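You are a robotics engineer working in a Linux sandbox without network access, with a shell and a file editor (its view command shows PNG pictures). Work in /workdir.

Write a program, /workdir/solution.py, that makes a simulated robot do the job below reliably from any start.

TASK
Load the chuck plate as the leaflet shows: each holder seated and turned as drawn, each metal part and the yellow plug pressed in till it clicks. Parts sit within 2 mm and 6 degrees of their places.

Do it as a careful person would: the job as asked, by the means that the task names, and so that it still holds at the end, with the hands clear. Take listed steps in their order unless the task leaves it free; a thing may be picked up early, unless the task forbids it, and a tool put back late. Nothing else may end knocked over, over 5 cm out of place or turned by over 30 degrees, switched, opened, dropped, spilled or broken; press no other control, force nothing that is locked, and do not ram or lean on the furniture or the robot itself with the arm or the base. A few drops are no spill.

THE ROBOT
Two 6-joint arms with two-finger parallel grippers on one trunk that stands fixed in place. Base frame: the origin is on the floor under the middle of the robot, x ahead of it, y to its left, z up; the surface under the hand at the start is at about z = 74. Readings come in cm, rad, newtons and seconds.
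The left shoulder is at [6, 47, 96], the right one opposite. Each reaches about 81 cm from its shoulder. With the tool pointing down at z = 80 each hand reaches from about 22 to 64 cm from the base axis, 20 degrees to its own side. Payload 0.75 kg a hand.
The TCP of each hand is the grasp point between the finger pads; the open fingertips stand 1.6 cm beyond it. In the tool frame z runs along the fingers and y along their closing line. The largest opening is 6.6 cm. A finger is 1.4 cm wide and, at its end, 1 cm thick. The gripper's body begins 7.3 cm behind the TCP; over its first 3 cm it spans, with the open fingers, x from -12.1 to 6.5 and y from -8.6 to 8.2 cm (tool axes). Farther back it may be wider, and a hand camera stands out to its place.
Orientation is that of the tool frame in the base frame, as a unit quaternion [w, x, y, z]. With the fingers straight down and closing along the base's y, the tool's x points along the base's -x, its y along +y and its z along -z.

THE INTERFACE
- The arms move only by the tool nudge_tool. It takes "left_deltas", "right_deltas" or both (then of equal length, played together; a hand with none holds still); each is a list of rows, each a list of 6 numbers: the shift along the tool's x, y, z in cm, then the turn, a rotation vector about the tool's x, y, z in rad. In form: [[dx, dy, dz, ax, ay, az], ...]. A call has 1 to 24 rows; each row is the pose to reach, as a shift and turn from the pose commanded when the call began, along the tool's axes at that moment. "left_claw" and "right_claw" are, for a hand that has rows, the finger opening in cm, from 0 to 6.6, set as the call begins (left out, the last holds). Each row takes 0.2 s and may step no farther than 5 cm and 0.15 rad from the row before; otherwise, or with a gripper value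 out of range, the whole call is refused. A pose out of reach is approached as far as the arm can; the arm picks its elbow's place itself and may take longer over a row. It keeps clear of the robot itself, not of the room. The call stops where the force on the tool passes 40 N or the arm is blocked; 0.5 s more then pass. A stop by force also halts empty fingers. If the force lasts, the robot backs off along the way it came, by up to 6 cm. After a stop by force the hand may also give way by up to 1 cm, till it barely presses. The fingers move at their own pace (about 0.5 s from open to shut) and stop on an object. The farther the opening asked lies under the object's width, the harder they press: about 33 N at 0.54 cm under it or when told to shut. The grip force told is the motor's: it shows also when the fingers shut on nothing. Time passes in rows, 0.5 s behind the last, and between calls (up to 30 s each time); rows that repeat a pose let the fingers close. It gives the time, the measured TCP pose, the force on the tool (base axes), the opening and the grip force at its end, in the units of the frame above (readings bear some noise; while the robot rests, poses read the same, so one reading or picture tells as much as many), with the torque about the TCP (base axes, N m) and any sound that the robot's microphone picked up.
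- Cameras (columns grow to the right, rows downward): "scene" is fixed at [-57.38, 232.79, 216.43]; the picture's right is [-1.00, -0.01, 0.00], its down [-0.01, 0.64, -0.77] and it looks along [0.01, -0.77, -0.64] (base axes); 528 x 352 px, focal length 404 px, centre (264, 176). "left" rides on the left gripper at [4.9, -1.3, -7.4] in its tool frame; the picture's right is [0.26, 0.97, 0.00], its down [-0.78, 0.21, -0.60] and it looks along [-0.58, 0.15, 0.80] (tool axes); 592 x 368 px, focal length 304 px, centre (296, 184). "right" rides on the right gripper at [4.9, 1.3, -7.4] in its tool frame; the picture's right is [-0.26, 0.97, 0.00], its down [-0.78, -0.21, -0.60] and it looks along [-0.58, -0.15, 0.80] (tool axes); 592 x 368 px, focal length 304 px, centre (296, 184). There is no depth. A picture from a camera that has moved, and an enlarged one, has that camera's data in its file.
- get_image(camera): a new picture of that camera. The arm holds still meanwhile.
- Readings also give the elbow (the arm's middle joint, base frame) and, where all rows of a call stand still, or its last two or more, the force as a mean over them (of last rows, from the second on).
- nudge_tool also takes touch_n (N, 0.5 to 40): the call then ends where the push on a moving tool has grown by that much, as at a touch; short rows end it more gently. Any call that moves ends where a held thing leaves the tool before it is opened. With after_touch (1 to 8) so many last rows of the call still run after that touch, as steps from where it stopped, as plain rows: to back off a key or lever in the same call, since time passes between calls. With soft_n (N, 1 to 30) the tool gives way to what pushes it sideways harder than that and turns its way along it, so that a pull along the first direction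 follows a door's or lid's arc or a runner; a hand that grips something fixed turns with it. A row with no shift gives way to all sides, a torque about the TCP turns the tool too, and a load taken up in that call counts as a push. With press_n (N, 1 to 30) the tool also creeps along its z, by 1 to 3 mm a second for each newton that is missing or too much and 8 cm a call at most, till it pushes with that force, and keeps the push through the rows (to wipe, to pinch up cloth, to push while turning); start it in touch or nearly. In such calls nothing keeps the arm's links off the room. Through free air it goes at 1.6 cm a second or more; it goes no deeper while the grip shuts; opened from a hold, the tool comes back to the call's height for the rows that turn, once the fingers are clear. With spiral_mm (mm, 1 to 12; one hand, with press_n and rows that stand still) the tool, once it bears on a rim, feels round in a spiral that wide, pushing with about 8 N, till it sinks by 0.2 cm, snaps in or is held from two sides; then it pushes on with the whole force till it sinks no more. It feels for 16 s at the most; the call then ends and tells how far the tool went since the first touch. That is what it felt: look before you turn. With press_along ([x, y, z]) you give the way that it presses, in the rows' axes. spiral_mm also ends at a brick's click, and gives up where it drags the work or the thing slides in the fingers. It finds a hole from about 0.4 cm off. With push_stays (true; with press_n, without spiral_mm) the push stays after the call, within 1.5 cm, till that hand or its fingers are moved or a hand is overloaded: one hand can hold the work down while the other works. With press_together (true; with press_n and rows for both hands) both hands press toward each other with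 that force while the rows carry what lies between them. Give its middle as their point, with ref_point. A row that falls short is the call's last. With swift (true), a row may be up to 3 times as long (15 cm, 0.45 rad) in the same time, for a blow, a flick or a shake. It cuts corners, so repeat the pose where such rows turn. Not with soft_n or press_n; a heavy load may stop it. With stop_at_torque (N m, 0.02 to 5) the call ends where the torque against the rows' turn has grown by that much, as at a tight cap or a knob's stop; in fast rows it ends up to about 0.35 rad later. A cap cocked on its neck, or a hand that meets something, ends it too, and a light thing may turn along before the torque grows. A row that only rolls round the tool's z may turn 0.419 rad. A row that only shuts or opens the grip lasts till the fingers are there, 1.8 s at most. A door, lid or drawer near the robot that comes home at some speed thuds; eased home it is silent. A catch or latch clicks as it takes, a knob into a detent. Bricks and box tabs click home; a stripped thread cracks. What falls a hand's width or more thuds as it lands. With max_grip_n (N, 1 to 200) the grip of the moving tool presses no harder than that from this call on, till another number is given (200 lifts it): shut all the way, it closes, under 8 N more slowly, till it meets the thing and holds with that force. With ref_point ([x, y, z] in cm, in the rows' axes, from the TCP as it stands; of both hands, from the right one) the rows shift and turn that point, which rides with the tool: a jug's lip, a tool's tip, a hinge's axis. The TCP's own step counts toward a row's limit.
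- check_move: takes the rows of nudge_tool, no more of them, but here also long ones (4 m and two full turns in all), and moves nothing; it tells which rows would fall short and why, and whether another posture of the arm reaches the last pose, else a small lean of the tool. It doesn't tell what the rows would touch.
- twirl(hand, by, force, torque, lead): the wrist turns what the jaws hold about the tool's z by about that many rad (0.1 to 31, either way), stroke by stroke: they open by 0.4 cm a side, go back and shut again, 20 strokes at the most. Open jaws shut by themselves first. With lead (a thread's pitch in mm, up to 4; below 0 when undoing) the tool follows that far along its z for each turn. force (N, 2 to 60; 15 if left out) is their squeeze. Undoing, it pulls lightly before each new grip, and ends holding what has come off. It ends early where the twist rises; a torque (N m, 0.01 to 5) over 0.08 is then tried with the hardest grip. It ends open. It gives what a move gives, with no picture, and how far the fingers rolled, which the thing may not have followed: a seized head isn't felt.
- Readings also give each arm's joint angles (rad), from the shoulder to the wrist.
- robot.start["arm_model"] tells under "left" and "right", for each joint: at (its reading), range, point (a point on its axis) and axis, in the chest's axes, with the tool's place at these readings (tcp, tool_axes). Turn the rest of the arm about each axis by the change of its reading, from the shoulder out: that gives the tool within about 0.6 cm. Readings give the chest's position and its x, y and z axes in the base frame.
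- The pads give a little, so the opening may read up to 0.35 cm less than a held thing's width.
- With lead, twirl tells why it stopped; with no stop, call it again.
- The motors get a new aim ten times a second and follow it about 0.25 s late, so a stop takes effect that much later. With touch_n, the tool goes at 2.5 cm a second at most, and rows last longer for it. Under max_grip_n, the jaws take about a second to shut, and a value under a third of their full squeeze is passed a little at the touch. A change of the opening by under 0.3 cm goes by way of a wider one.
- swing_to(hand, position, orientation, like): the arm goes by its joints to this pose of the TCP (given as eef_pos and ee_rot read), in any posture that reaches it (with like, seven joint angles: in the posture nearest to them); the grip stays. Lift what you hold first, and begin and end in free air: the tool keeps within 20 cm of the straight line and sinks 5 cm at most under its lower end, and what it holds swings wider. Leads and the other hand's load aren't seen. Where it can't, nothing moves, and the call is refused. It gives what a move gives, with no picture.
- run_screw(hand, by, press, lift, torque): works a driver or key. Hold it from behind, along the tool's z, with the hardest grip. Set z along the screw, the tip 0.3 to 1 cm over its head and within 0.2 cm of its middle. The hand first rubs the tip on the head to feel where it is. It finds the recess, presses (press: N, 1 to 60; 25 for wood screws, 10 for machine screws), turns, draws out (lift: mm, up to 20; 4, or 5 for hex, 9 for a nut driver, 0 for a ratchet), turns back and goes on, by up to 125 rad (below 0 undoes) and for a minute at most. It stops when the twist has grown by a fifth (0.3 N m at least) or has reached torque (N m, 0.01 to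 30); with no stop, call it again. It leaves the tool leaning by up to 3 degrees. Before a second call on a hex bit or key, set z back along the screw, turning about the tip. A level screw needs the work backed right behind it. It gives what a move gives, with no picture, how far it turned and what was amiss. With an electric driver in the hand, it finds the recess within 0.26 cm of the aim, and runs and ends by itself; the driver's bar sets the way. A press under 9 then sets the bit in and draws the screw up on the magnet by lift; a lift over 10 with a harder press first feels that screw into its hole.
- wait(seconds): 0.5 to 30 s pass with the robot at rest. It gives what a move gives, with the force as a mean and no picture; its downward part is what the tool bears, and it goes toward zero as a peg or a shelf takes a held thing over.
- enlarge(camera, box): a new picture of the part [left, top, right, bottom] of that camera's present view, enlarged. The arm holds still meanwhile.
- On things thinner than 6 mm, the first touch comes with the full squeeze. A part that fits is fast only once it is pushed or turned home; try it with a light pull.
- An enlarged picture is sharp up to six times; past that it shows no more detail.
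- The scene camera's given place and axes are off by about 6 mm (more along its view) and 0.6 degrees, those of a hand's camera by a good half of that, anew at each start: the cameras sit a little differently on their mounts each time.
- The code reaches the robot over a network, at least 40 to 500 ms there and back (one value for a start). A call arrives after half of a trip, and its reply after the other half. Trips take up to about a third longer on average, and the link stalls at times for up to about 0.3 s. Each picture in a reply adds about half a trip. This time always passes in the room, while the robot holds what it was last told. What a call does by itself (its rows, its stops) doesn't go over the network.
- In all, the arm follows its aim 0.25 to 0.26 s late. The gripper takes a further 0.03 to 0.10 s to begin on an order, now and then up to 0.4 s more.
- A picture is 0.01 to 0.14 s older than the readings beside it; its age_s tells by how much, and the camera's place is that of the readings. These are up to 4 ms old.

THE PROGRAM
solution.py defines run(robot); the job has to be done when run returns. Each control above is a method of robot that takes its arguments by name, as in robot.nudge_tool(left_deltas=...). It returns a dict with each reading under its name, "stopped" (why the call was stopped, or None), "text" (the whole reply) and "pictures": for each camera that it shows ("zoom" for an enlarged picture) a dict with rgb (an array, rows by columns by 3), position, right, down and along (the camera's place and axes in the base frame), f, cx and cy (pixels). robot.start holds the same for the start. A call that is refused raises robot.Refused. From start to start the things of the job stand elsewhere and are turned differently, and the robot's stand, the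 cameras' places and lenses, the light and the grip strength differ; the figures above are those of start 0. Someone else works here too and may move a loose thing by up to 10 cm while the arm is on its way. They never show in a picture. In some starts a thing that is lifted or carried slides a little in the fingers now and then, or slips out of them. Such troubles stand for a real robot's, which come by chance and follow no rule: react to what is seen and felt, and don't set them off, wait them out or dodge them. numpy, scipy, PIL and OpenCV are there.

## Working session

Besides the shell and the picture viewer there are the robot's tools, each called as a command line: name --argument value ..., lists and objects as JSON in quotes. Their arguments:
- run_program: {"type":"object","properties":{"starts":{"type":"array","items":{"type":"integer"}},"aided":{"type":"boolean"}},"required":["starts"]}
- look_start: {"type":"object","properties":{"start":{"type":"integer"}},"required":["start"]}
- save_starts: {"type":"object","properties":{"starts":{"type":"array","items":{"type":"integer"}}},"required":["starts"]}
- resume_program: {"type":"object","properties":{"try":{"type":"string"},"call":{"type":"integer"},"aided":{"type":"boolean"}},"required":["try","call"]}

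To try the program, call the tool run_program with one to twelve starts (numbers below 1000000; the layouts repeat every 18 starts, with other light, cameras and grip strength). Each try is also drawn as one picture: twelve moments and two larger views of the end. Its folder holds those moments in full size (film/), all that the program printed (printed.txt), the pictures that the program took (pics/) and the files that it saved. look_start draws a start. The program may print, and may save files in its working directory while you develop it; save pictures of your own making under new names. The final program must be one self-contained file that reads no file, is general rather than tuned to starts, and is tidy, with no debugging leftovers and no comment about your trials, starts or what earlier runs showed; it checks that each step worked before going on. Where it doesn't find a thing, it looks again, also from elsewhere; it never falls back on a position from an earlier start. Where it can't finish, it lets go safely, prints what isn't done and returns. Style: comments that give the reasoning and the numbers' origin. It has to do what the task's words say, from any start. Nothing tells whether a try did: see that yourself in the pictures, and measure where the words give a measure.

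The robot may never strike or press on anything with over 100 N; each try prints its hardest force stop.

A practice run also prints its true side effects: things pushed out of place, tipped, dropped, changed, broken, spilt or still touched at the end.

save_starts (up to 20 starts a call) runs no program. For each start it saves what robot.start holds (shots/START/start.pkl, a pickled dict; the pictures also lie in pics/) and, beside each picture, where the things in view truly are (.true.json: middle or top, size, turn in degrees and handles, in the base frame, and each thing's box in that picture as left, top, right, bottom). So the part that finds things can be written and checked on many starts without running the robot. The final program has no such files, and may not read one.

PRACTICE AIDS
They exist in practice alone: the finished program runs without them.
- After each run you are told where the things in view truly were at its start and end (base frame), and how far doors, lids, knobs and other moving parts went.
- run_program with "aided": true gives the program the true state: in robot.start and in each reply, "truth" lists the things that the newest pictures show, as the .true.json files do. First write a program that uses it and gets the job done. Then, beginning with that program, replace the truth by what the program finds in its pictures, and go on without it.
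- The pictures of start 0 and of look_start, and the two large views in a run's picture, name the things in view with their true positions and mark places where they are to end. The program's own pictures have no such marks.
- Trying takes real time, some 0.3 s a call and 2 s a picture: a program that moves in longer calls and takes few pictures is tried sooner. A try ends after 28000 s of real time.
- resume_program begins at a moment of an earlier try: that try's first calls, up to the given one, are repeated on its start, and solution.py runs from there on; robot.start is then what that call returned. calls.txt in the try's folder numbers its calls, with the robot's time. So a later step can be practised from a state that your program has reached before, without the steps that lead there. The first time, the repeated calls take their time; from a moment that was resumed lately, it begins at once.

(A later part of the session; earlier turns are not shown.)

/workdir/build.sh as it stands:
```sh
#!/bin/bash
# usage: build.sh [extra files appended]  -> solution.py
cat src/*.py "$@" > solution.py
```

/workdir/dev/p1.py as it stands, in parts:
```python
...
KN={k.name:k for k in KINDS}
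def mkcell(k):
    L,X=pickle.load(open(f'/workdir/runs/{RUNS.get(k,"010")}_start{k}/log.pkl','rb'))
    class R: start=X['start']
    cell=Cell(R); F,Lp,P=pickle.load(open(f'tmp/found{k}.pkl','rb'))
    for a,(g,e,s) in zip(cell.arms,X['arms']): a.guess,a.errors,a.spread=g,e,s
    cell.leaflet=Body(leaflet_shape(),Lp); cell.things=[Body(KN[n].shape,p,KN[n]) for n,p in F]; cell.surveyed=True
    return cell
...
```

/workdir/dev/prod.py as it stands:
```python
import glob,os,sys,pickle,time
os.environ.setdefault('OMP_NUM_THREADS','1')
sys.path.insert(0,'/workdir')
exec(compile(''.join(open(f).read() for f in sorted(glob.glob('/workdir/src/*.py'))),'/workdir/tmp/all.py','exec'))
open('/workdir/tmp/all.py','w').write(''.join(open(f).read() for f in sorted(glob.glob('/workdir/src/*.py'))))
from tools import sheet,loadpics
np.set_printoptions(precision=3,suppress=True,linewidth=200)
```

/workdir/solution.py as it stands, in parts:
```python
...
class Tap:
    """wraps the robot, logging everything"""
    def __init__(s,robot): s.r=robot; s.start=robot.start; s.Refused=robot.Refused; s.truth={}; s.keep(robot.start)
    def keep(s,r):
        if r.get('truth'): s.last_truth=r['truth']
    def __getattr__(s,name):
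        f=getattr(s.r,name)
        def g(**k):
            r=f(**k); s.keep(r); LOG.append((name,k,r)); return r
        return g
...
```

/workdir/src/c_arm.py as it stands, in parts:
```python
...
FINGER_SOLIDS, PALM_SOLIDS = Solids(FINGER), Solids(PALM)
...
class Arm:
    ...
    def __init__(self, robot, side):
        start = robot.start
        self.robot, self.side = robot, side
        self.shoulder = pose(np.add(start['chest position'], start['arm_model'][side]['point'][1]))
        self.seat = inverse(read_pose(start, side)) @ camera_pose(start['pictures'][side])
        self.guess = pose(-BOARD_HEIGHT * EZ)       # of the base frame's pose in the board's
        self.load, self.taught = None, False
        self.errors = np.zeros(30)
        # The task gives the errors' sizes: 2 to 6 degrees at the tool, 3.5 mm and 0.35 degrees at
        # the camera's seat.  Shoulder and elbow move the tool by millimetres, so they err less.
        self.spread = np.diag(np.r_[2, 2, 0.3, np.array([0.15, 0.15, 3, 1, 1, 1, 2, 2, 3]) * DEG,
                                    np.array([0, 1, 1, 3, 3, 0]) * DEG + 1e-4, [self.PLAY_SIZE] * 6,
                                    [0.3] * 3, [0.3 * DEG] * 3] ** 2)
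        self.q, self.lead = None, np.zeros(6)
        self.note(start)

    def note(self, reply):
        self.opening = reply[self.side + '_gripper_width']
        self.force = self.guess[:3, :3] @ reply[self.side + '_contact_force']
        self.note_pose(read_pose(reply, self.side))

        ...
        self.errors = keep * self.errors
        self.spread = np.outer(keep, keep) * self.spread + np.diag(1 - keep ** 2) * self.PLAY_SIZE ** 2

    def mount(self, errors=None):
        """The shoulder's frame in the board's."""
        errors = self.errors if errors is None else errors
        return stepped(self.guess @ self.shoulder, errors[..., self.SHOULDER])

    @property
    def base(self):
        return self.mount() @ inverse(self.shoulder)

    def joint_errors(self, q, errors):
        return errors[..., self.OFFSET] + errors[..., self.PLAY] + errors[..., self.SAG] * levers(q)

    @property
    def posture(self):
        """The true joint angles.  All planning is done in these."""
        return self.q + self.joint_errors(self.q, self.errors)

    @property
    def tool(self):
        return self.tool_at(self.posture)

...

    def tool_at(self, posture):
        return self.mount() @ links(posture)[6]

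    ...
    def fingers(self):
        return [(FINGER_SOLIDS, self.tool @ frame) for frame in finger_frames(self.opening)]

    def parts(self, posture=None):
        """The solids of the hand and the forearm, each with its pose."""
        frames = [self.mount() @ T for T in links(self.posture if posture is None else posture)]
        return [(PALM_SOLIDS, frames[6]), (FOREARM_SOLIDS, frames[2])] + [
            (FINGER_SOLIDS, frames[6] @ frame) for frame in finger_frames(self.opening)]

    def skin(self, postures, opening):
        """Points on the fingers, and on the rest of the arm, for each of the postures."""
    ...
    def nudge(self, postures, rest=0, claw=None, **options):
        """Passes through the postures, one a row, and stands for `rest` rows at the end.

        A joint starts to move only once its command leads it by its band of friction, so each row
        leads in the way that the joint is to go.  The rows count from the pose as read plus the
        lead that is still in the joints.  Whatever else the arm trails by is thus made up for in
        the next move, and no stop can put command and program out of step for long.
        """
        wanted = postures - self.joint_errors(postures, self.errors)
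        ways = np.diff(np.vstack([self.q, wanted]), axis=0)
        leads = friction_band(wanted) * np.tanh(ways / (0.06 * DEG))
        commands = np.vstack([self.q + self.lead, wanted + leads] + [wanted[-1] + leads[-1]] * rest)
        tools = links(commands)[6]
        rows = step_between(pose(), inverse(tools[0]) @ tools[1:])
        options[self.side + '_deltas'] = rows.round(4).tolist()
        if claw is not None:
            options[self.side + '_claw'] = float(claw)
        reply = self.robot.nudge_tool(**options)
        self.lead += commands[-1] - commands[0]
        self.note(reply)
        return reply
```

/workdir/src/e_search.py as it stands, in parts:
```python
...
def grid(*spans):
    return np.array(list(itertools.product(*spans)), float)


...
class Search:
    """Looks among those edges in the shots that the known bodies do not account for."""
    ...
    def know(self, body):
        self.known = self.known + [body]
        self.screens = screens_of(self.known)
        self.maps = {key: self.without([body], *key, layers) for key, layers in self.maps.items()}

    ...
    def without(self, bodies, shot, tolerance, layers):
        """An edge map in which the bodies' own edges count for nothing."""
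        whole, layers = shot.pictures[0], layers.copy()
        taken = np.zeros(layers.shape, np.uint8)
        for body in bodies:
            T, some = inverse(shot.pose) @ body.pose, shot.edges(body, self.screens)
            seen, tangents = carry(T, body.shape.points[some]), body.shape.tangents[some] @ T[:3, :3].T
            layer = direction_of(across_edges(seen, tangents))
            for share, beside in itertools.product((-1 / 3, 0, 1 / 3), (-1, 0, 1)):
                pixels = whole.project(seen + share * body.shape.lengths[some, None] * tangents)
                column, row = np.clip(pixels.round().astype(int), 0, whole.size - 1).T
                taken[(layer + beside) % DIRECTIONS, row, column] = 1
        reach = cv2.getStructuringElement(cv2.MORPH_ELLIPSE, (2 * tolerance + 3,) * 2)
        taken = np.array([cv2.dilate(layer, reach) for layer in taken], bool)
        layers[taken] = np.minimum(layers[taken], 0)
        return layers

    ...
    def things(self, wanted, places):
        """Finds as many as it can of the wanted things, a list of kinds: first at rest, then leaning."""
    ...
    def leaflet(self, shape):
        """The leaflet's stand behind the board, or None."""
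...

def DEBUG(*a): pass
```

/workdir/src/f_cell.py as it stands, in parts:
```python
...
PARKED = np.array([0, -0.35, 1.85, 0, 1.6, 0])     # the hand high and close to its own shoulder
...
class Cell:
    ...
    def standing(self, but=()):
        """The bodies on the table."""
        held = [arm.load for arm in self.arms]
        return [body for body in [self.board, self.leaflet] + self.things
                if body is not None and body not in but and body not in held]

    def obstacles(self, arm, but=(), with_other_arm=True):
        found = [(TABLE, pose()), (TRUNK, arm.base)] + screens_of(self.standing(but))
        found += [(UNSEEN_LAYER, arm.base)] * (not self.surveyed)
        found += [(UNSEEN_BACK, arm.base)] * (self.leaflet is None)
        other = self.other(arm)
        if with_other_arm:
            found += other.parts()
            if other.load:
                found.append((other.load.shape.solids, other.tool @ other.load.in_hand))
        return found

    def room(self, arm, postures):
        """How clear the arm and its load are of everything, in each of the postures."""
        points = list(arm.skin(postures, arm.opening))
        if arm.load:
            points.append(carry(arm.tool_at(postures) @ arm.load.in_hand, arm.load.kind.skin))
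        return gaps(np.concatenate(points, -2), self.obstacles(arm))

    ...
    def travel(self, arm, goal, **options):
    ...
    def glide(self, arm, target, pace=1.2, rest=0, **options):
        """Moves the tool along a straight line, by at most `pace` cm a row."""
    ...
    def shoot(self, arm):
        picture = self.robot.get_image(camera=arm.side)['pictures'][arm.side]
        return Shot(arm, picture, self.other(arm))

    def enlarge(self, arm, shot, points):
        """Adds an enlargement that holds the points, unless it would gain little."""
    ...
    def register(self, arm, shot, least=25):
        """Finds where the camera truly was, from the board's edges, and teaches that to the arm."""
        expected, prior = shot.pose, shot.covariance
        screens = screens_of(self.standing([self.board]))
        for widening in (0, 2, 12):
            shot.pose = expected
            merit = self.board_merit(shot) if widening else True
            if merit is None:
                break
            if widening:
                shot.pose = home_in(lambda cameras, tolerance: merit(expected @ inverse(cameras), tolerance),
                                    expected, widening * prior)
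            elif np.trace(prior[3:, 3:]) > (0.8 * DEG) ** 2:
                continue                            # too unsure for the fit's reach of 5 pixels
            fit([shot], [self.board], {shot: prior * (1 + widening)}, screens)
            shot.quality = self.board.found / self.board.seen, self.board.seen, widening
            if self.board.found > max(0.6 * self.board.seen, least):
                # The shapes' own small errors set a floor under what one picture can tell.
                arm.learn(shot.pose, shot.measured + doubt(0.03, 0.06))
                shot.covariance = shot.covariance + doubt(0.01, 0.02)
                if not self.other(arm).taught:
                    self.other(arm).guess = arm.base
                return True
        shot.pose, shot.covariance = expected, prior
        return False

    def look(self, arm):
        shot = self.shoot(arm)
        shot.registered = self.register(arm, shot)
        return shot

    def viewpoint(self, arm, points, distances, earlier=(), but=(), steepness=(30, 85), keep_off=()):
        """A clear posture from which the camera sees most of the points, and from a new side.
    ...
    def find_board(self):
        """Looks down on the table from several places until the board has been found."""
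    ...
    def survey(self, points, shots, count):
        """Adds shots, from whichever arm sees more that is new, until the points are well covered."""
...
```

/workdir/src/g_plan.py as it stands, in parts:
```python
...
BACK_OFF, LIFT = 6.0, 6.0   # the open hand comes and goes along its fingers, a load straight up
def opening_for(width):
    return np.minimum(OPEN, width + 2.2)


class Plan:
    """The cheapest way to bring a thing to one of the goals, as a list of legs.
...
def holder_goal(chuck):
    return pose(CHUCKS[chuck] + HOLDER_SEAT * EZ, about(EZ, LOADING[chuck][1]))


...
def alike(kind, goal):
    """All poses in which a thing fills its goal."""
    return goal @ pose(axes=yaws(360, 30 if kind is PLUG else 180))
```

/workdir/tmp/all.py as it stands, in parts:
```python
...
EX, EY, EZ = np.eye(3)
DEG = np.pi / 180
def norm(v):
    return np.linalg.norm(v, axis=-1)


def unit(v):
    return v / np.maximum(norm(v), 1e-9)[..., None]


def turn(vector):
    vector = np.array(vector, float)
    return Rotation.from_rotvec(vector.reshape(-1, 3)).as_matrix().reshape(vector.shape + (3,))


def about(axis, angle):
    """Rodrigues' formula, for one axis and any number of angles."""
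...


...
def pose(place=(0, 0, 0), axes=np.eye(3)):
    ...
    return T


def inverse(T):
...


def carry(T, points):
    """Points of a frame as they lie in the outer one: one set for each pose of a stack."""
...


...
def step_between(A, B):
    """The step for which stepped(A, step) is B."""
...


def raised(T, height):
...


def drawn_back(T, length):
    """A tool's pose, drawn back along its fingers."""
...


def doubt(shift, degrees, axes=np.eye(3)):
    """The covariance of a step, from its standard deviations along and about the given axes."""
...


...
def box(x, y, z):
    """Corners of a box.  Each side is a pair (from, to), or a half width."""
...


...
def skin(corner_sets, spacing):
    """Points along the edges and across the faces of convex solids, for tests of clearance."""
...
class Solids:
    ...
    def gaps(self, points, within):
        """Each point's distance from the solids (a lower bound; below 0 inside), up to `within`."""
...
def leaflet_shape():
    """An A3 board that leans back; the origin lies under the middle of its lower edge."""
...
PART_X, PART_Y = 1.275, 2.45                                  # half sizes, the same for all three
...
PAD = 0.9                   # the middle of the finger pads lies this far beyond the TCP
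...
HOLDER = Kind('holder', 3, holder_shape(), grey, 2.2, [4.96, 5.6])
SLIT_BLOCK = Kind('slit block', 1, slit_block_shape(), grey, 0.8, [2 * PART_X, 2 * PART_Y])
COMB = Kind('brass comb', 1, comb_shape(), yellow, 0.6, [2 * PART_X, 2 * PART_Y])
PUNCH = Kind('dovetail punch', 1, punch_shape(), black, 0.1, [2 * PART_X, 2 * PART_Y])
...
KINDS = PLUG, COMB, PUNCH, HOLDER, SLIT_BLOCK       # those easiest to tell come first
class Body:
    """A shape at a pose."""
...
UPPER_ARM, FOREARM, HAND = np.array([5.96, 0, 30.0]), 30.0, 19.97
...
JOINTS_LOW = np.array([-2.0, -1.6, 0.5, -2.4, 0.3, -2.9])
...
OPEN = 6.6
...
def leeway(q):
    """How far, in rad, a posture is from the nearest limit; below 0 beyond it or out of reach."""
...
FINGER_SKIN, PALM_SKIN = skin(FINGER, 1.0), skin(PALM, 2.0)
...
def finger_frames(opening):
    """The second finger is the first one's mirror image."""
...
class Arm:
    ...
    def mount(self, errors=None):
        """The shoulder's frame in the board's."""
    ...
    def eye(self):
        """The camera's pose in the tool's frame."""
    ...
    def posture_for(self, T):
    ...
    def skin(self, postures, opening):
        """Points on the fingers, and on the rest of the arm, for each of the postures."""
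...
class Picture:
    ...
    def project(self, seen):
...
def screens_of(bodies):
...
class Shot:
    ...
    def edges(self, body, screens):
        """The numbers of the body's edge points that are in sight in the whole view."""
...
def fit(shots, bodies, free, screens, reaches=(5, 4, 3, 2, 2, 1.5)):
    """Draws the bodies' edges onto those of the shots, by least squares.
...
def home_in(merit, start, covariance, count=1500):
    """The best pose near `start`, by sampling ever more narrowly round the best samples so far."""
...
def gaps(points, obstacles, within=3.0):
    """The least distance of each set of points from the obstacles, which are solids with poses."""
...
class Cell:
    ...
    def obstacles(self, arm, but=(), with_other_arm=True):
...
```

```bash
cd /workdir && cat > dev/p3.py <<'E'
__name__='x'; exec(open('dev/p1.py').read())
JOINTS_LOW[2]=0.38; JOINTS_LOW[4]=0.12
rng=np.random.default_rng(0)
BODY={HOLDER:box(2.48,2.48,(0.12,4.98)),COMB:box(PART_X,PART_Y,3.3),PUNCH:box(PART_X,PART_Y,(-3.8,.98)),SLIT_BLOCK:box(PART_X,PART_Y,5.1)}
COM={HOLDER:1.8,COMB:-.4,PUNCH:-.5,SLIT_BLOCK:0}
CASES=[(0,28.2,11.4),(4,25.7,-8.5),(5,18.7,-1.1),(6,27.6,2.2),(7,24.3,6.4),(8,23.1,.9),(9,30.5,-8.8),(10,26.5,-11.5),(12,25.4,-6.6),(14,26.4,-7),(14,27.3,12.3),(16,26,-4.8),(16,28.3,14.4),(16,28.6,5.4),(17,10,6.2)]
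def trial(cell,th,axis,mis,N=60000):
    if axis=='spigot':
        P=np.outer(rng.uniform(-4.6,-1.2,N),EZ); A=about(EZ,rng.uniform(0,7,N))@about(EY,rng.uniform(0,7,N)); op=3.4
    else:
        lo,hi=BODY[th.kind].min(0)+.6,BODY[th.kind].max(0)-.6; P=rng.uniform(lo,hi,(N,3)); P[:,axis]=(lo+hi)[axis]/2
        A=[about(EZ,np.pi/2),np.eye(3),about(EX,np.pi/2)][axis]@about(EZ,np.pi*rng.integers(2,size=N))@about(EY,rng.uniform(0,7,N)); op=OPEN if (hi-lo)[axis]>2 else 5.2
    m=unit(rng.normal(size=(N,3))*[1,0,1])*mis*DEG*rng.uniform(0,1,(N,1))**.5; G=drawn_back(pose(P,A@turn(m)),PAD); tools=th.pose@G; best=[]
    for arm in cell.arms:
        k=np.nonzero(tools[:,2,2]<-.2)[0]; q=arm.posture_for(tools[k]); ok=leeway(q)>0; k,q=k[ok][:1500],q[ok][:1500]
        if not len(k): continue
        f,r=arm.skin(q,op); obs=cell.obstacles(arm,[th],False); gf,gr=gaps(f,obs),gaps(r,obs); gs=gaps(np.concatenate([f,r],1),screens_of([th]))
        ok=(gf>.3)&(gr>.9)&(gs>.2)
        if ok.any():
            lever=norm((carry(th.pose,P[k])-carry(th.pose,COM[th.kind]*EZ))[:,:2]); j=np.where(ok,lever,99).argmin()
            best.append('%s%d lev%.1f ln%.0f'%(arm.side[0],ok.sum(),lever[j],np.arccos(-tools[k[j],2,2])/DEG))
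    return ','.join(best)
for k,x,y in CASES:
    cell=mkcell(k); th=min(cell.things,key=lambda b:norm(b.pose[:2,3]-[x,y])); cell.things=[b for b in cell.things if b is th or b.kind is not HOLDER]
    out=[]
    for axis in (0,1,2,'spigot'):
        if axis in(2,'spigot') and th.kind is not HOLDER: continue
        for mis in (0,10,20,30):
            r=trial(cell,th,axis,mis)
            if r: out.append(f'{axis}/{mis}: {r}'); break
    print(k,th.kind.name,' | '.join(out),flush=True)
E
python dev/p3.py
```

```text
0 holder 1/0: l127 lev0.0 ln39 | spigot/0: l105 lev3.2 ln21
4 dovetail punch 0/0: l3 lev1.5 ln33 | 1/20: l16 lev0.0 ln35
5 brass comb 0/0: r21 lev0.6 ln15 | 1/0: l15 lev0.0 ln51
6 holder 
7 holder 2/0: l14 lev1.0 ln34
8 holder 0/0: r3 lev1.8 ln53 | 1/0: r573 lev0.0 ln54 | 2/20: r1 lev1.7 ln71
9 slit block 0/0: r490 lev0.0 ln55
10 brass comb 1/10: r73 lev0.0 ln32
12 brass comb 
14 brass comb 1/0: r136 lev0.0 ln35
14 holder spigot/10: l1 lev4.4 ln29
16 brass comb 1/20: r3 lev1.0 ln25
16 holder 
16 holder 2/0: r52 lev1.1 ln48
17 holder 0/20: l1 lev1.5 ln23 | 2/0: l44 lev0.8 ln38,r57 lev0.8 ln13
```

```bash
cd /workdir && cat > dev/p4.py <<'E'
__name__='x'; exec(open('dev/p1.py').read())
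JOINTS_LOW[2]=0.38; JOINTS_LOW[4]=0.12
rng=np.random.default_rng(0)
BODY={HOLDER:box(2.48,2.48,(0.12,4.98)),COMB:box(PART_X,PART_Y,3.3),PUNCH:box(PART_X,PART_Y,(-3.8,.98)),SLIT_BLOCK:box(PART_X,PART_Y,5.1)}
CASES=[(6,27.6,2.2),(7,24.3,6.4),(10,26.5,-11.5),(12,25.4,-6.6),(14,27.3,12.3),(16,26,-4.8),(16,28.3,14.4),(16,28.6,5.4),(17,10,6.2)]
def trial(cell,th,axis,mis):
    obs=cell.obstacles(cell.arms[0],[th],False)[0:1]+cell.obstacles(cell.arms[0],[th],False)[2:]; res=[]
    if axis=='spigot': lo,hi=np.array([-.3,0,-4.7]),np.array([.3,0,-1.2]); op=3.4
    else:
        lo,hi=BODY[th.kind].min(0)+.6,BODY[th.kind].max(0)-.6; op=OPEN if (hi-lo)[axis]>2 else 5.2; lo[axis]=hi[axis]=(lo+hi)[axis]/2
    def ev(arm,u):
        P=lo+(hi-lo)*u[:,:3].clip(0,1); m=(2*u[:,3:5].clip(0,1)-1)*mis*DEG; m=m/np.maximum(1,norm(m)/(mis*DEG+1e-9))[:,None]
        if axis=='spigot': S=about(EZ,7*u[:,5]); P=(S@P[...,None])[...,0]; A=S
        else: A=[about(EZ,np.pi/2),np.eye(3),about(EX,np.pi/2)][axis]@about(EZ,np.pi*(u[:,5]>.5))
        tools=th.pose@drawn_back(pose(P,A@about(EY,7*u[:,6])@turn(np.insert(m,1,0,axis=1))),PAD); q=arm.posture_for(tools)
        w=norm(carry(inverse(arm.mount()),drawn_back(tools,HAND)[:,:3,3])); lee=np.where(w>60.3,60.3-w,np.minimum(20*leeway(q),9))+1
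        k=np.argsort(-lee)[:500]; k=k[(tools[k,2,2]<0)]; M=np.full((len(u),4),-9.); 
        fing=np.vstack([carry(f,FINGER_SKIN) for f in finger_frames(op)]); f,r=carry(tools[k],fing),carry(tools[k],PALM_SKIN)
        M[k]=np.c_[lee[k],gaps(f,obs)*2.5,gaps(r,obs),gaps(np.concatenate([f,r],1),screens_of([th]))*3.5]
        return M,tools,P
    for arm in cell.arms:
        if norm(th.pose[:3,3]-arm.mount()[:3,3])>82: continue
        u=rng.uniform(0,1,(2000,7))
        for s in (.1,.1,.05,.05,.03,.02,.01,.01,.005):
            M,tools,P=ev(arm,u); o=np.argsort(-M.min(1))[:25]; j=o[0]; best=(M[j].min(),'%s %.1f %s ln%.0f P%s'%(arm.side[0],M[j].min(),M[j].round(1),np.arccos(-tools[j,2,2])/DEG,P[j].round(1)))
            u=np.vstack([u[o],u[o][rng.integers(25,size=475)]+rng.normal(0,s,(475,7))*[3,3,3,3,3,1,1]])
        res.append(best)
    return max(res)
for k,x,y in CASES[int(sys.argv[1])::2]:
    cell=mkcell(k); th=min(cell.things,key=lambda b:norm(b.pose[:2,3]-[x,y])); cell.things=[b for b in cell.things if b is th or b.kind is not HOLDER]
    print(k,th.kind.name,x,y)
    for axis in (0,1,2,'spigot'):
        if axis=='spigot' and th.kind is not HOLDER: continue
        for mis in (0,15,30):
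            r=trial(cell,th,axis,mis)
            if r[0]>.3: print('   ',axis,mis,r[1],flush=True)
            if r[0]>1.2: break
E
(timeout 570 python dev/p4.py 0 > tmp/o1.txt 2>&1 & timeout 570 python dev/p4.py 1 > tmp/o2.txt 2>&1; wait); cat tmp/o1.txt tmp/o2.txt
```

```text
6 holder 27.6 2.2
    1 0 l 0.8 [1.  4.9 0.8 1.8] ln61 P[-1.4  0.   4.4]
    1 15 l 1.0 [1.  4.1 1.3 1. ] ln47 P[-1.2  0.   4.4]
    1 30 l 1.0 [1.  7.1 1.1 1. ] ln43 P[-1.9  0.   3.4]
    2 30 l 0.8 [0.9 3.3 0.8 0.8] ln62 P[-1.7 -0.6  2.6]
    spigot 0 l 1.0 [1.  2.1 1.3 3.1] ln23 P[-0.2  0.  -3.6]
    spigot 15 l 1.3 [1.6 1.3 1.3 1.9] ln29 P[-0.3  0.1 -4.2]
10 brass comb 26.5 -11.5
    1 0 r 1.0 [1.  2.9 2.2 3. ] ln33 P[-0.7  0.   1.6]
    1 15 r 2.1 [2.1 2.2 2.1 2.1] ln29 P[-0.7  0.  -2.7]
    2 15 r 0.3 [0.4 2.1 3.  0.3] ln17 P[-0.7 -1.8  0. ]
    2 30 r 0.3 [1.  0.7 2.4 0.3] ln23 P[-0.7  1.8  0. ]
14 holder 27.3 12.3
    0 0 l 0.6 [0.7 7.5 0.6 2.9] ln50 P[0.  1.9 3.3]
    0 15 l 1.0 [1.  7.5 1.1 1. ] ln46 P[0.  1.6 4.4]
    0 30 l 1.1 [1.1 6.8 1.1 1.3] ln36 P[0.  1.9 0.7]
    2 15 l 0.9 [1.  7.5 0.9 1.1] ln53 P[1.8 1.9 2.6]
    2 30 l 0.9 [0.9 7.5 1.  1. ] ln54 P[1.5 1.9 2.6]
    spigot 0 l 1.0 [1.  2.5 2.  3.1] ln20 P[ 0.   0.2 -3.2]
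    spigot 15 l 1.6 [1.7 1.6 1.7 2. ] ln28 P[ 0.   0.2 -3.6]
16 holder 28.3 14.4
    0 0 l 0.6 [0.6 7.5 0.6 2.9] ln70 P[0.  1.9 3.3]
    0 15 l 1.0 [1.  7.5 1.2 1. ] ln55 P[0.  1.7 4.2]
    0 30 l 1.0 [1.  6.  1.  1.6] ln51 P[0.  1.5 3.4]
    2 30 l 0.6 [0.6 6.7 0.9 0.6] ln69 P[0.7 1.9 2.6]
    spigot 0 l 1.0 [1.  1.6 1.6 3.1] ln27 P[-0.  -0.  -4.1]
    spigot 15 l 1.0 [1.  2.7 1.6 2.7] ln40 P[ 0.2  0.2 -3.6]
    spigot 30 l 1.0 [1.  1.2 1.1 2.9] ln31 P[ 0.2  0.2 -4.7]
17 holder 10 6.2
    0 0 r 0.7 [1.2 0.7 3.  2.9] ln0 P[0.  1.9 4.1]
    0 15 l 1.1 [2.5 1.1 2.  1.8] ln31 P[0.  1.9 3.4]
    0 30 r 1.4 [5.  1.4 2.7 1.5] ln20 P[0.  1.9 4.4]
    2 0 r 1.2 [2.8 1.4 3.  1.2] ln18 P[-1.9  0.9  2.6]
    2 15 r 1.5 [2.4 1.8 3.  1.5] ln12 P[-1.9  0.2  2.6]
    spigot 0 l 0.4 [7.  0.4 0.5 0.5] ln30 P[-0.1  0.3 -1.6]
    spigot 15 l 0.4 [3.  0.4 0.8 0.4] ln28 P[-0.2  0.2 -2.1]
    spigot 30 l 1.3 [7.3 1.3 1.3 1.4] ln49 P[-0.3  0.2 -4. ]
7 holder 24.3 6.4
    0 0 r 0.6 [0.6 0.6 1.  2.9] ln43 P[0.  1.9 1.5]
    0 15 r 1.0 [1.  2.2 1.4 1.7] ln46 P[0.  1.9 0.7]
    0 30 l 1.0 [1.  1.8 1.3 1. ] ln33 P[0.  1.9 4.4]
    2 0 l 1.2 [1.4 1.4 2.5 1.2] ln30 P[1.9 1.9 2.6]
    2 15 l 1.2 [2.1 1.2 2.  1.2] ln32 P[1.9 1.9 2.6]
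    2 30 l 1.3 [1.4 5.5 1.4 1.3] ln37 P[1.9 1.9 2.6]
    spigot 0 r 1.0 [1.  1.4 1.5 3. ] ln51 P[-0.2  0.2 -3. ]
    spigot 15 r 1.0 [1.  1.7 1.1 2. ] ln46 P[ 0.1 -0.1 -2.3]
    spigot 30 r 1.1 [1.5 1.2 1.1 1.1] ln46 P[-0.2  0.2 -2.8]
12 brass comb 25.4 -6.6
    1 15 r 1.0 [1.  1.2 1.4 1.7] ln32 P[-0.7  0.   2.7]
    1 30 r 1.0 [1.  1.2 2.1 1.9] ln21 P[-0.7  0.   2.7]
16 brass comb 26 -4.8
    1 0 r 0.7 [0.7 2.4 0.7 3. ] ln48 P[-0.7  0.   2.7]
    1 15 r 1.6 [1.6 1.6 1.7 1.7] ln21 P[-0.7  0.  -2. ]
    2 15 r 0.4 [0.9 0.9 3.  0.4] ln13 P[-0.6 -1.8  0. ]
16 holder 28.6 5.4
    2 0 r 1.2 [2.1 3.5 1.5 1.2] ln51 P[-1.9 -1.6  2.6]
    2 15 r 1.2 [1.2 4.7 2.5 1.2] ln43 P[-1.7 -1.7  2.6]
    2 30 r 1.1 [1.2 1.2 1.4 1.1] ln49 P[-1.9 -1.7  2.6]
    spigot 0 r 0.6 [0.6 2.3 0.6 2.2] ln39 P[-0.2 -0.2 -2.9]
    spigot 15 r 0.6 [0.7 2.5 0.6 0.7] ln35 P[-0.2 -0.2 -2. ]
    spigot 30 r 1.0 [1.  2.1 1.1 1.3] ln40 P[-0.2 -0.1 -3.3]
```

```bash
cd /workdir
python - <<'E'
s=open('src/c_arm.py').read()
s=s.replace("        self.load, self.taught = None, False\n","        self.load, self.held = None, None           # the thing held, and its pose before the camera\n        self.taught = False\n")
s=s.replace('''    def tool_at(self, posture):''','''    @property
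    def in_hand(self):
        return self.eye @ self.held

    def tool_at(self, posture):''')
s=s.replace('''            (FINGER_SOLIDS, frames[6] @ frame) for frame in finger_frames(self.opening)]

    def skin''','''            (FINGER_SOLIDS, frames[6] @ frame) for frame in finger_frames(self.opening)]

    def skin''')
open('src/c_arm.py','w').write(s)
s=open('src/f_cell.py').read()
s=s.replace("other.tool @ other.load.in_hand","other.tool @ other.in_hand").replace("@ arm.load.in_hand,","@ arm.in_hand,")
s=s.replace('''    def look(self, arm):
        shot = self.shoot(arm)
        shot.registered = self.register(arm, shot)
        return shot
''','''    def refit(self, body, shots, spread):
        """Draws a body onto its edges near where it was last seen; tells whether they are there."""
        before, others = body.pose, self.standing([body])
        for widening in (0, 4, 25):
            if widening:
                merit = Search(shots, others).merit(body.shape, before)
                body.pose = home_in(merit, before, widening * spread)
            fit(shots, [body], {body: spread}, screens_of(others))
            NOTE('refit', body.kind.name, widening, body.found / body.seen, body.seen, step_between(before, body.pose))
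            if body.found > max(0.6 * body.seen, 6):
                return True
        body.pose = before
        return False

    def look(self, arm, focus=None):
        """A shot whose camera is tied to the board; it also shows anew how the load sits."""
        shot = self.shoot(arm)
        if focus is not None:
            self.enlarge(arm, shot, focus)
        if arm.load:
            load, axes = arm.load, arm.tool[:3, :3]
            load.pose = shot.pose @ arm.held
            # Between flat pads a thing can slide and swivel, but hardly move in any other way.
            shot.saw_load = self.refit(load, [shot], doubt([0.2, 0.1, 0.2], [0.7, 2.5, 0.7], axes))
            arm.held = inverse(shot.pose) @ load.pose
            shot.fingers.append((load.shape.solids, arm.held))
            shot.maps = {}
        shot.registered = self.register(arm, shot)
        if arm.load:
            arm.load.pose = shot.pose @ arm.held
        return shot
''')
s=s.replace("            shot.quality = self.board.found / self.board.seen, self.board.seen, widening\n","            NOTE('reg', arm.side, widening, self.board.found / self.board.seen, self.board.seen, step_between(expected, shot.pose))\n")
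open('src/f_cell.py','w').write(s)
s=open('src/e_search.py').read()
s=s.replace("def DEBUG(*a): pass\n","def DEBUG(*a): pass\ndef NOTE(*a): pass\n")
open('src/e_search.py','w').write(s)
E
cat > dev/log.py <<'E'


import pickle, time, os
LOG=[]; PICS=[]; FLOG=open('trace.txt','w',buffering=1)
np.set_printoptions(precision=2,suppress=True,linewidth=200)
def fmt(a):
    if isinstance(a,np.ndarray) and a.shape==(6,): return '[%.2f %.2f %.2f|%.1f %.1f %.1f]'%(*a[:3],*(a[3:]/DEG))
    if isinstance(a,(float,np.floating)): return '%.2f'%a
    return str(a)
def NOTE(*a): print('#%d'%len(LOG),*map(fmt,a),file=FLOG)
class Tap:
    """wraps the robot, logging everything"""
    def __init__(s,robot,start=None): s.r=robot; s.start=start or robot.start; s.Refused=robot.Refused
    def __getattr__(s,name):
        f=getattr(s.r,name)
        def g(**k):
            r=f(**k); LOG.append((name,k,{a:b for a,b in r.items() if a!='pictures'})); s.last=r
            extra={a:b for a,b in k.items() if 'deltas' not in a}
            if name=='nudge_tool':
                side='left' if 'left_deltas' in k else 'right'
                other=[l for l in r['text'].split('\n') if not l.startswith(('left_','right_','chest','clock'))]
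                if other or set(extra)-{side+'_claw'}: NOTE('  nudge',extra,'t%.0f'%r['clock'],'F',r[side+'_contact_force'],'w',r[side+'_gripper_width'],' '.join(other)[:400])
            return r
        return g
def dump(extra=None): pickle.dump((LOG,extra),open('log.pkl','wb'))
def shotdata(s): return dict(pose=s.pose,cov=s.covariance,pics=[dict(rgb=p.rgb,f=p.focal,cx=p.centre[0]+.5,cy=p.centre[1]+.5) for p in s.pictures],fingers=[T for _,T in s.fingers],others=[T for _,T in s.others],reg=getattr(s,'registered',True))
def draw(tag,shot,bodies):
    for n,p in enumerate(shot.pictures):
        im=np.ascontiguousarray((255*(p.rgb[:,:,::-1]/255.)**0.8).astype(np.uint8)); keep=shot.fingers; shot.fingers=keep[:2]
        for b,c in zip(bodies,itertools.cycle([(0,0,255),(0,255,0),(255,0,255),(255,255,0),(0,255,255),(255,128,0)])):
            some=shot.edges(b,screens_of([o for o in bodies if o is not b]))
            for u,v in p.project(carry(inverse(shot.pose)@b.pose,b.shape.points[some])):
                if 0<=u<im.shape[1]-1 and 0<=v<im.shape[0]-1: im[int(v+.5),int(u+.5)]=c
        shot.fingers=keep; cv2.imwrite('v%03d_%s%d.jpg'%(len(LOG),tag,n),cv2.rotate(im,cv2.ROTATE_180),[cv2.IMWRITE_JPEG_QUALITY,95])
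ARMKEYS='guess errors spread lead q read opening force held taught'.split()
def checkpoint(cell,name):
    NOTE('CHECKPOINT',name)
    pickle.dump(dict(start=cell.robot.start,calls=len(LOG),arms=[({k:getattr(a,k) for k in ARMKEYS},a.load and cell.things.index(a.load)) for a in cell.arms],leaflet=cell.leaflet and cell.leaflet.pose,things=[(b.kind.name,b.pose) for b in cell.things]),open(f'cp_{name}.pkl','wb'))
def restore(robot,path):
    D=pickle.load(open(path,'rb')); cell=Cell(Tap(robot,D['start'])); KN={k.name:k for k in KINDS}; LOG.extend([None]*D['calls'])
    cell.things=[Body(KN[n].shape,p,KN[n]) for n,p in D['things']]; cell.leaflet=Body(leaflet_shape(),D['leaflet']); cell.surveyed=True
    for a,(d,l) in zip(cell.arms,D['arms']): a.__dict__.update(d); a.load=None if l is None else cell.things[l]
    return cell
E
cat > dev/y0.py <<'E'
def stocktake(cell):
    shots=[cell.find_board()]
    cell.survey(grid(np.arange(-10,36,4.0),np.arange(-48,42,4.0),[2.0]),shots,12)
    S=Search(shots,[cell.board]); cell.leaflet=S.leaflet(leaflet_shape()); S.know(cell.leaflet)
    cell.things=S.things([k for k in KINDS for _ in range(k.count)],grid(np.arange(-12,37.),np.arange(-50,42.),[0])); cell.surveyed=True
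    NOTE('found',[(b.kind.name,b.pose[:3,3].round(1)) for b in cell.things]); checkpoint(cell,'survey')
def see(cell,arm,tag,focus=None):
    s=cell.look(arm,focus); return s
def pick(cell,arm,thing,G,width):
    op=opening_for(width); NOTE('PICK',thing.kind.name,arm.side,width,'lean',np.arccos(-(thing.pose@G)[2,2])/DEG)
    cell.travel(cell.other(arm),PARKED)
    cell.travel(arm,arm.posture_for(drawn_back(thing.pose@G,BACK_OFF)),claw=op)
    for back in (3.5,0,0):
        s=cell.look(arm); cell.refit(thing,[s],doubt(.15,1)); draw('pick',s,[thing,cell.board]); NOTE('tool err',step_between(pose(),inverse(thing.pose@G)@arm.tool))
        cell.glide(arm,drawn_back(thing.pose@G,back),pace=.8)
    arm.nudge(arm.posture[None],3,claw=0); NOTE('closed',arm.opening)
    arm.load=thing; arm.held=inverse(arm.tool@arm.eye)@thing.pose
    cell.glide(arm,raised(arm.tool,LIFT),pace=.8); NOTE('lifted',arm.opening,arm.force)
    s=cell.look(arm); draw('lift',s,[thing,cell.board]); NOTE('in hand',step_between(inverse(G),arm.in_hand))
def watch(cell,arm,site):
    other=cell.other(arm); pts=carry(site,box(2.5,2.5,(-4,3)))
    _,q=cell.viewpoint(other,pts,(25,45),steepness=(10,45),keep_off=arm.parts()); cell.travel(other,q); return other,pts
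def hover(cell,arm,site,h):
    cell.travel(arm,arm.posture_for(raised(site,LIFT+.5)@inverse(arm.in_hand)))
    cell.look(arm)
    for k in range(3):
        cell.glide(arm,raised(site,h)@inverse(arm.in_hand),pace=.8); s=cell.look(arm); NOTE('hover err',step_between(raised(site,h),arm.load.pose))
    draw('hover',s,[arm.load]+cell.standing())
def measure(cell,arm,site,tag):
    other=cell.other(arm); pts=carry(site,box(2.5,2.5,(-5,4))); s=cell.shoot(other); cell.enlarge(other,s,pts); th=arm.load
    s.others=s.others+[(th.shape.solids,th.pose)]; cell.register(other,s); s.others.pop()
    b=Body(th.shape,arm.tool@arm.in_hand,th.kind); cell.refit(b,[s],doubt(.2,1)); NOTE('WATCH',tag,step_between(site,b.pose),'own',step_between(site,arm.tool@arm.in_hand),'eye',unit(s.pose[:3,3]-site[:3,3]))
    draw('w'+tag,s,[b]+[o for o in cell.standing() if o is not th])
def release(cell,arm,site,width):
    arm.nudge(arm.posture[None],3,claw=opening_for(width)); th=arm.load; th.pose=site; arm.load=None
    cell.glide(arm,drawn_back(arm.tool,BACK_OFF),pace=.8); s=cell.look(arm); cell.refit(th,[s],doubt(.1,1)); NOTE('RESTS',step_between(site,th.pose)); draw('rest',s,cell.standing())
E
cat > dev/y1.py <<'E'
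def run(robot):
    cell=Cell(Tap(robot))
    try:
        stocktake(cell); H=[b for b in cell.things if b.kind is HOLDER]; C=[1,2,4]
        while H:
            PL={(h,c):Plan(cell,h,alike(HOLDER,holder_goal(c)),direct=True) for h in H for c in C}
            perm=min((list(zip(H,p)) for p in itertools.permutations(C)),key=lambda ps:sum(min(PL[x].cost,14) for x in ps))
            h,c=min(perm,key=lambda x:PL[x].cost); H.remove(h); C.remove(c); [(arm,g,site)]=PL[h,c].legs
            pick(cell,arm,h,HOLDER.grasps[g],HOLDER.widths[g]); hover(cell,arm,site,5.2)
            watch(cell,arm,site); measure(cell,arm,site,'hover'); checkpoint(cell,f'hover{c}')
            for z in (3,1,0,-.3):
                cell.glide(arm,raised(site,z)@inverse(arm.in_hand),pace=.5); NOTE('down',z,step_between(site,arm.tool@arm.in_hand),arm.force)
            measure(cell,arm,site,'down'); arm.nudge(arm.posture[None],8,press_n=15); NOTE('pressed',step_between(site,arm.tool@arm.in_hand),arm.force); measure(cell,arm,site,'press')
            release(cell,arm,site,HOLDER.widths[g])
        checkpoint(cell,'holders')
    finally: dump()
E
./build.sh dev/log.py dev/y0.py dev/y1.py
```

```text
(no output)
```

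run_program --starts '[1]' --aided true

```text
start 1: the program crashed; ended at 244 s after 95 calls; force stops 2, the hardest at 40 N; side effects: load holder0 is still touched; load holder0 does not stay where it was left; picture: runs/011_start1/film.png
truly, at the start (base frame, cm): sprung holder middle [57.8, 14.2, 79.0], turned -4.0 degrees; sprung holder middle [58.9, 5.7, 79.0], turned 56.0 degrees; sprung holder middle [60.6, 28.7, 79.0], turned -107.0 degrees; slit block middle [61.2, -21.1, 79.1], turned 143.0 degrees; brass comb middle [52.2, -21.5, 78.3], turned -108.0 degrees; dovetail punch middle [47.0, -5.7, 78.8], turned 74.0 degrees; blanking plug middle [33.8, -31.4, 76.0], turned -38.0 degrees; chuck plate middle [35.7, 5.0, 77.9], turned -90.0 degrees; chuck kit board middle [42.0, 3.0, 76.9], turned -90.0 degrees
truly, at the end (base frame, cm): sprung holder middle [57.6, 15.4, 79.9], turned -5.0 degrees; sprung holder middle [58.9, 5.7, 79.0], turned 56.0 degrees; sprung holder middle [36.5, 9.5, 80.8], turned -90.0 degrees; slit block middle [61.2, -21.1, 79.1], turned 143.0 degrees; brass comb middle [52.2, -21.5, 78.3], turned -108.0 degrees; dovetail punch middle [47.0, -5.7, 78.8], turned 74.0 degrees; chuck kit board middle [42.0, 3.0, 76.9], turned -90.0 degrees; chuck plate middle [35.7, 5.0, 77.9], turned -90.0 degrees; chuck plate leaflet middle [78.4, -3.8, 87.3], turned -94.0 degrees; blue parts case middle [34.0, -46.0, 74.8], turned -8.0 degrees; brown mailer left inner wall middle [38.1, -57.6, 74.1], turned to 0.0 degrees (shut 90.0, open 0.0); red parts case middle [48.0, -45.5, 74.8], turned 7.0 degrees; brown mailer left wall top middle [38.1, -60.7, 74.1], turned to 0.0 degrees (shut 90.0, open 0.0); brown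 mailer left front ear middle [30.1, -65.0, 74.1], turned to -0.0 degrees (shut 90.0, open 0.0); brown mailer left outer wall middle [38.1, -64.0, 74.1], turned to -0.0 degrees (shut 90.0, open 0.0); brown mailer left back ear middle [46.1, -64.9, 74.1], turned to 0.0 degrees (shut 90.0, open 0.0)
truly, parts that move: brown mailer left inner wall turns from 90 (shut) to 0 (open) degrees: 0 at the start, 0 to 0 on the way, 0 at the end; brown mailer left wall top turns from 90 (shut) to 0 (open) degrees: 0 at the start, 0 to 0 on the way, 0 at the end; brown mailer left outer wall turns from 90 (shut) to 0 (open) degrees: -0 at the start, -0 to -0 on the way, -0 at the end; brown mailer left front ear turns from 90 (shut) to 0 (open) degrees: -0 at the start, -0 to -0 on the way, -0 at the end; brown mailer left back ear turns from 90 (shut) to 0 (open) degrees: 0 at the start, 0 to 0 on the way, 0 at the end; brown mailer left lid wing turns from 90 (shut) to 0 (open) degrees: 0 at the start, 0 to 0 on the way, 0 at the end; brown mailer front wall turns from 90 (shut) to 0 (open) degrees: -0 at the start, -0 to -0 on the way, -0 at the end
Traceback (most recent call last):
  File "solution.py", line 1578, in run
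    pick(cell,arm,h,HOLDER.grasps[g],HOLDER.widths[g]); hover(cell,arm,site,5.2)
                                                        ~~~~~^^^^^^^^^^^^^^^^^^^
  File "solution.py", line 1557, in hover
    cell.travel(arm,arm.posture_for(raised(site,LIFT+.5)@inverse(arm.in_hand)))
    ~~~~~~~~~~~^^^^^^^^^^^^^^^^^^^^^^^^^^^^^^^^^^^^^^^^^^^^^^^^^^^^^^^^^^^^^^^^
  File "solution.py", line 1153, in travel
    raise Stuck(f'the {arm.side} arm was stopped on its way: {reply["stopped"]}')
<run_path>.Stuck: the left arm was stopped on its way: stopped in row 4 (left hand): the force on the tool passed its limit at 40 N (the readings are from after the stop); the commanded pose is now the measured one
```

```bash
cd /workdir; ls; wc -l src/*.py dev/*.py
```

```text
build.sh
dev
pics
runs
shots
solution.py
src
start0
tmp
tools.py
    81 src/a_geom.py
   318 src/b_shapes.py
   231 src/c_arm.py
   214 src/d_vision.py
   209 src/e_search.py
   281 src/f_cell.py
   156 src/g_plan.py
   235 dev/b_shapes_param.py
    13 dev/d1.py
    21 dev/d2.py
    18 dev/d3.py
    27 dev/data.py
    16 dev/e1.py
    16 dev/e2.py
    22 dev/e3.py
    16 dev/fr.py
    58 dev/kin0.py
     9 dev/lay.py
    37 dev/lib0.py
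    43 dev/log.py
    55 dev/m2.py
    30 dev/m3.py
    32 dev/m_static.py
    18 dev/m_static2.py
   133 dev/meas.py
    28 dev/p1.py
    24 dev/p2.py
    31 dev/p3.py
    37 dev/p4.py
     7 dev/prod.py
     9 dev/v0.py
     7 dev/v1.py
    13 dev/v2.py
    29 dev/x1.py
    31 dev/x2.py
    19 dev/x3.py
    12 dev/x4.py
    36 dev/y0.py
    16 dev/y1.py
  2588 total
```

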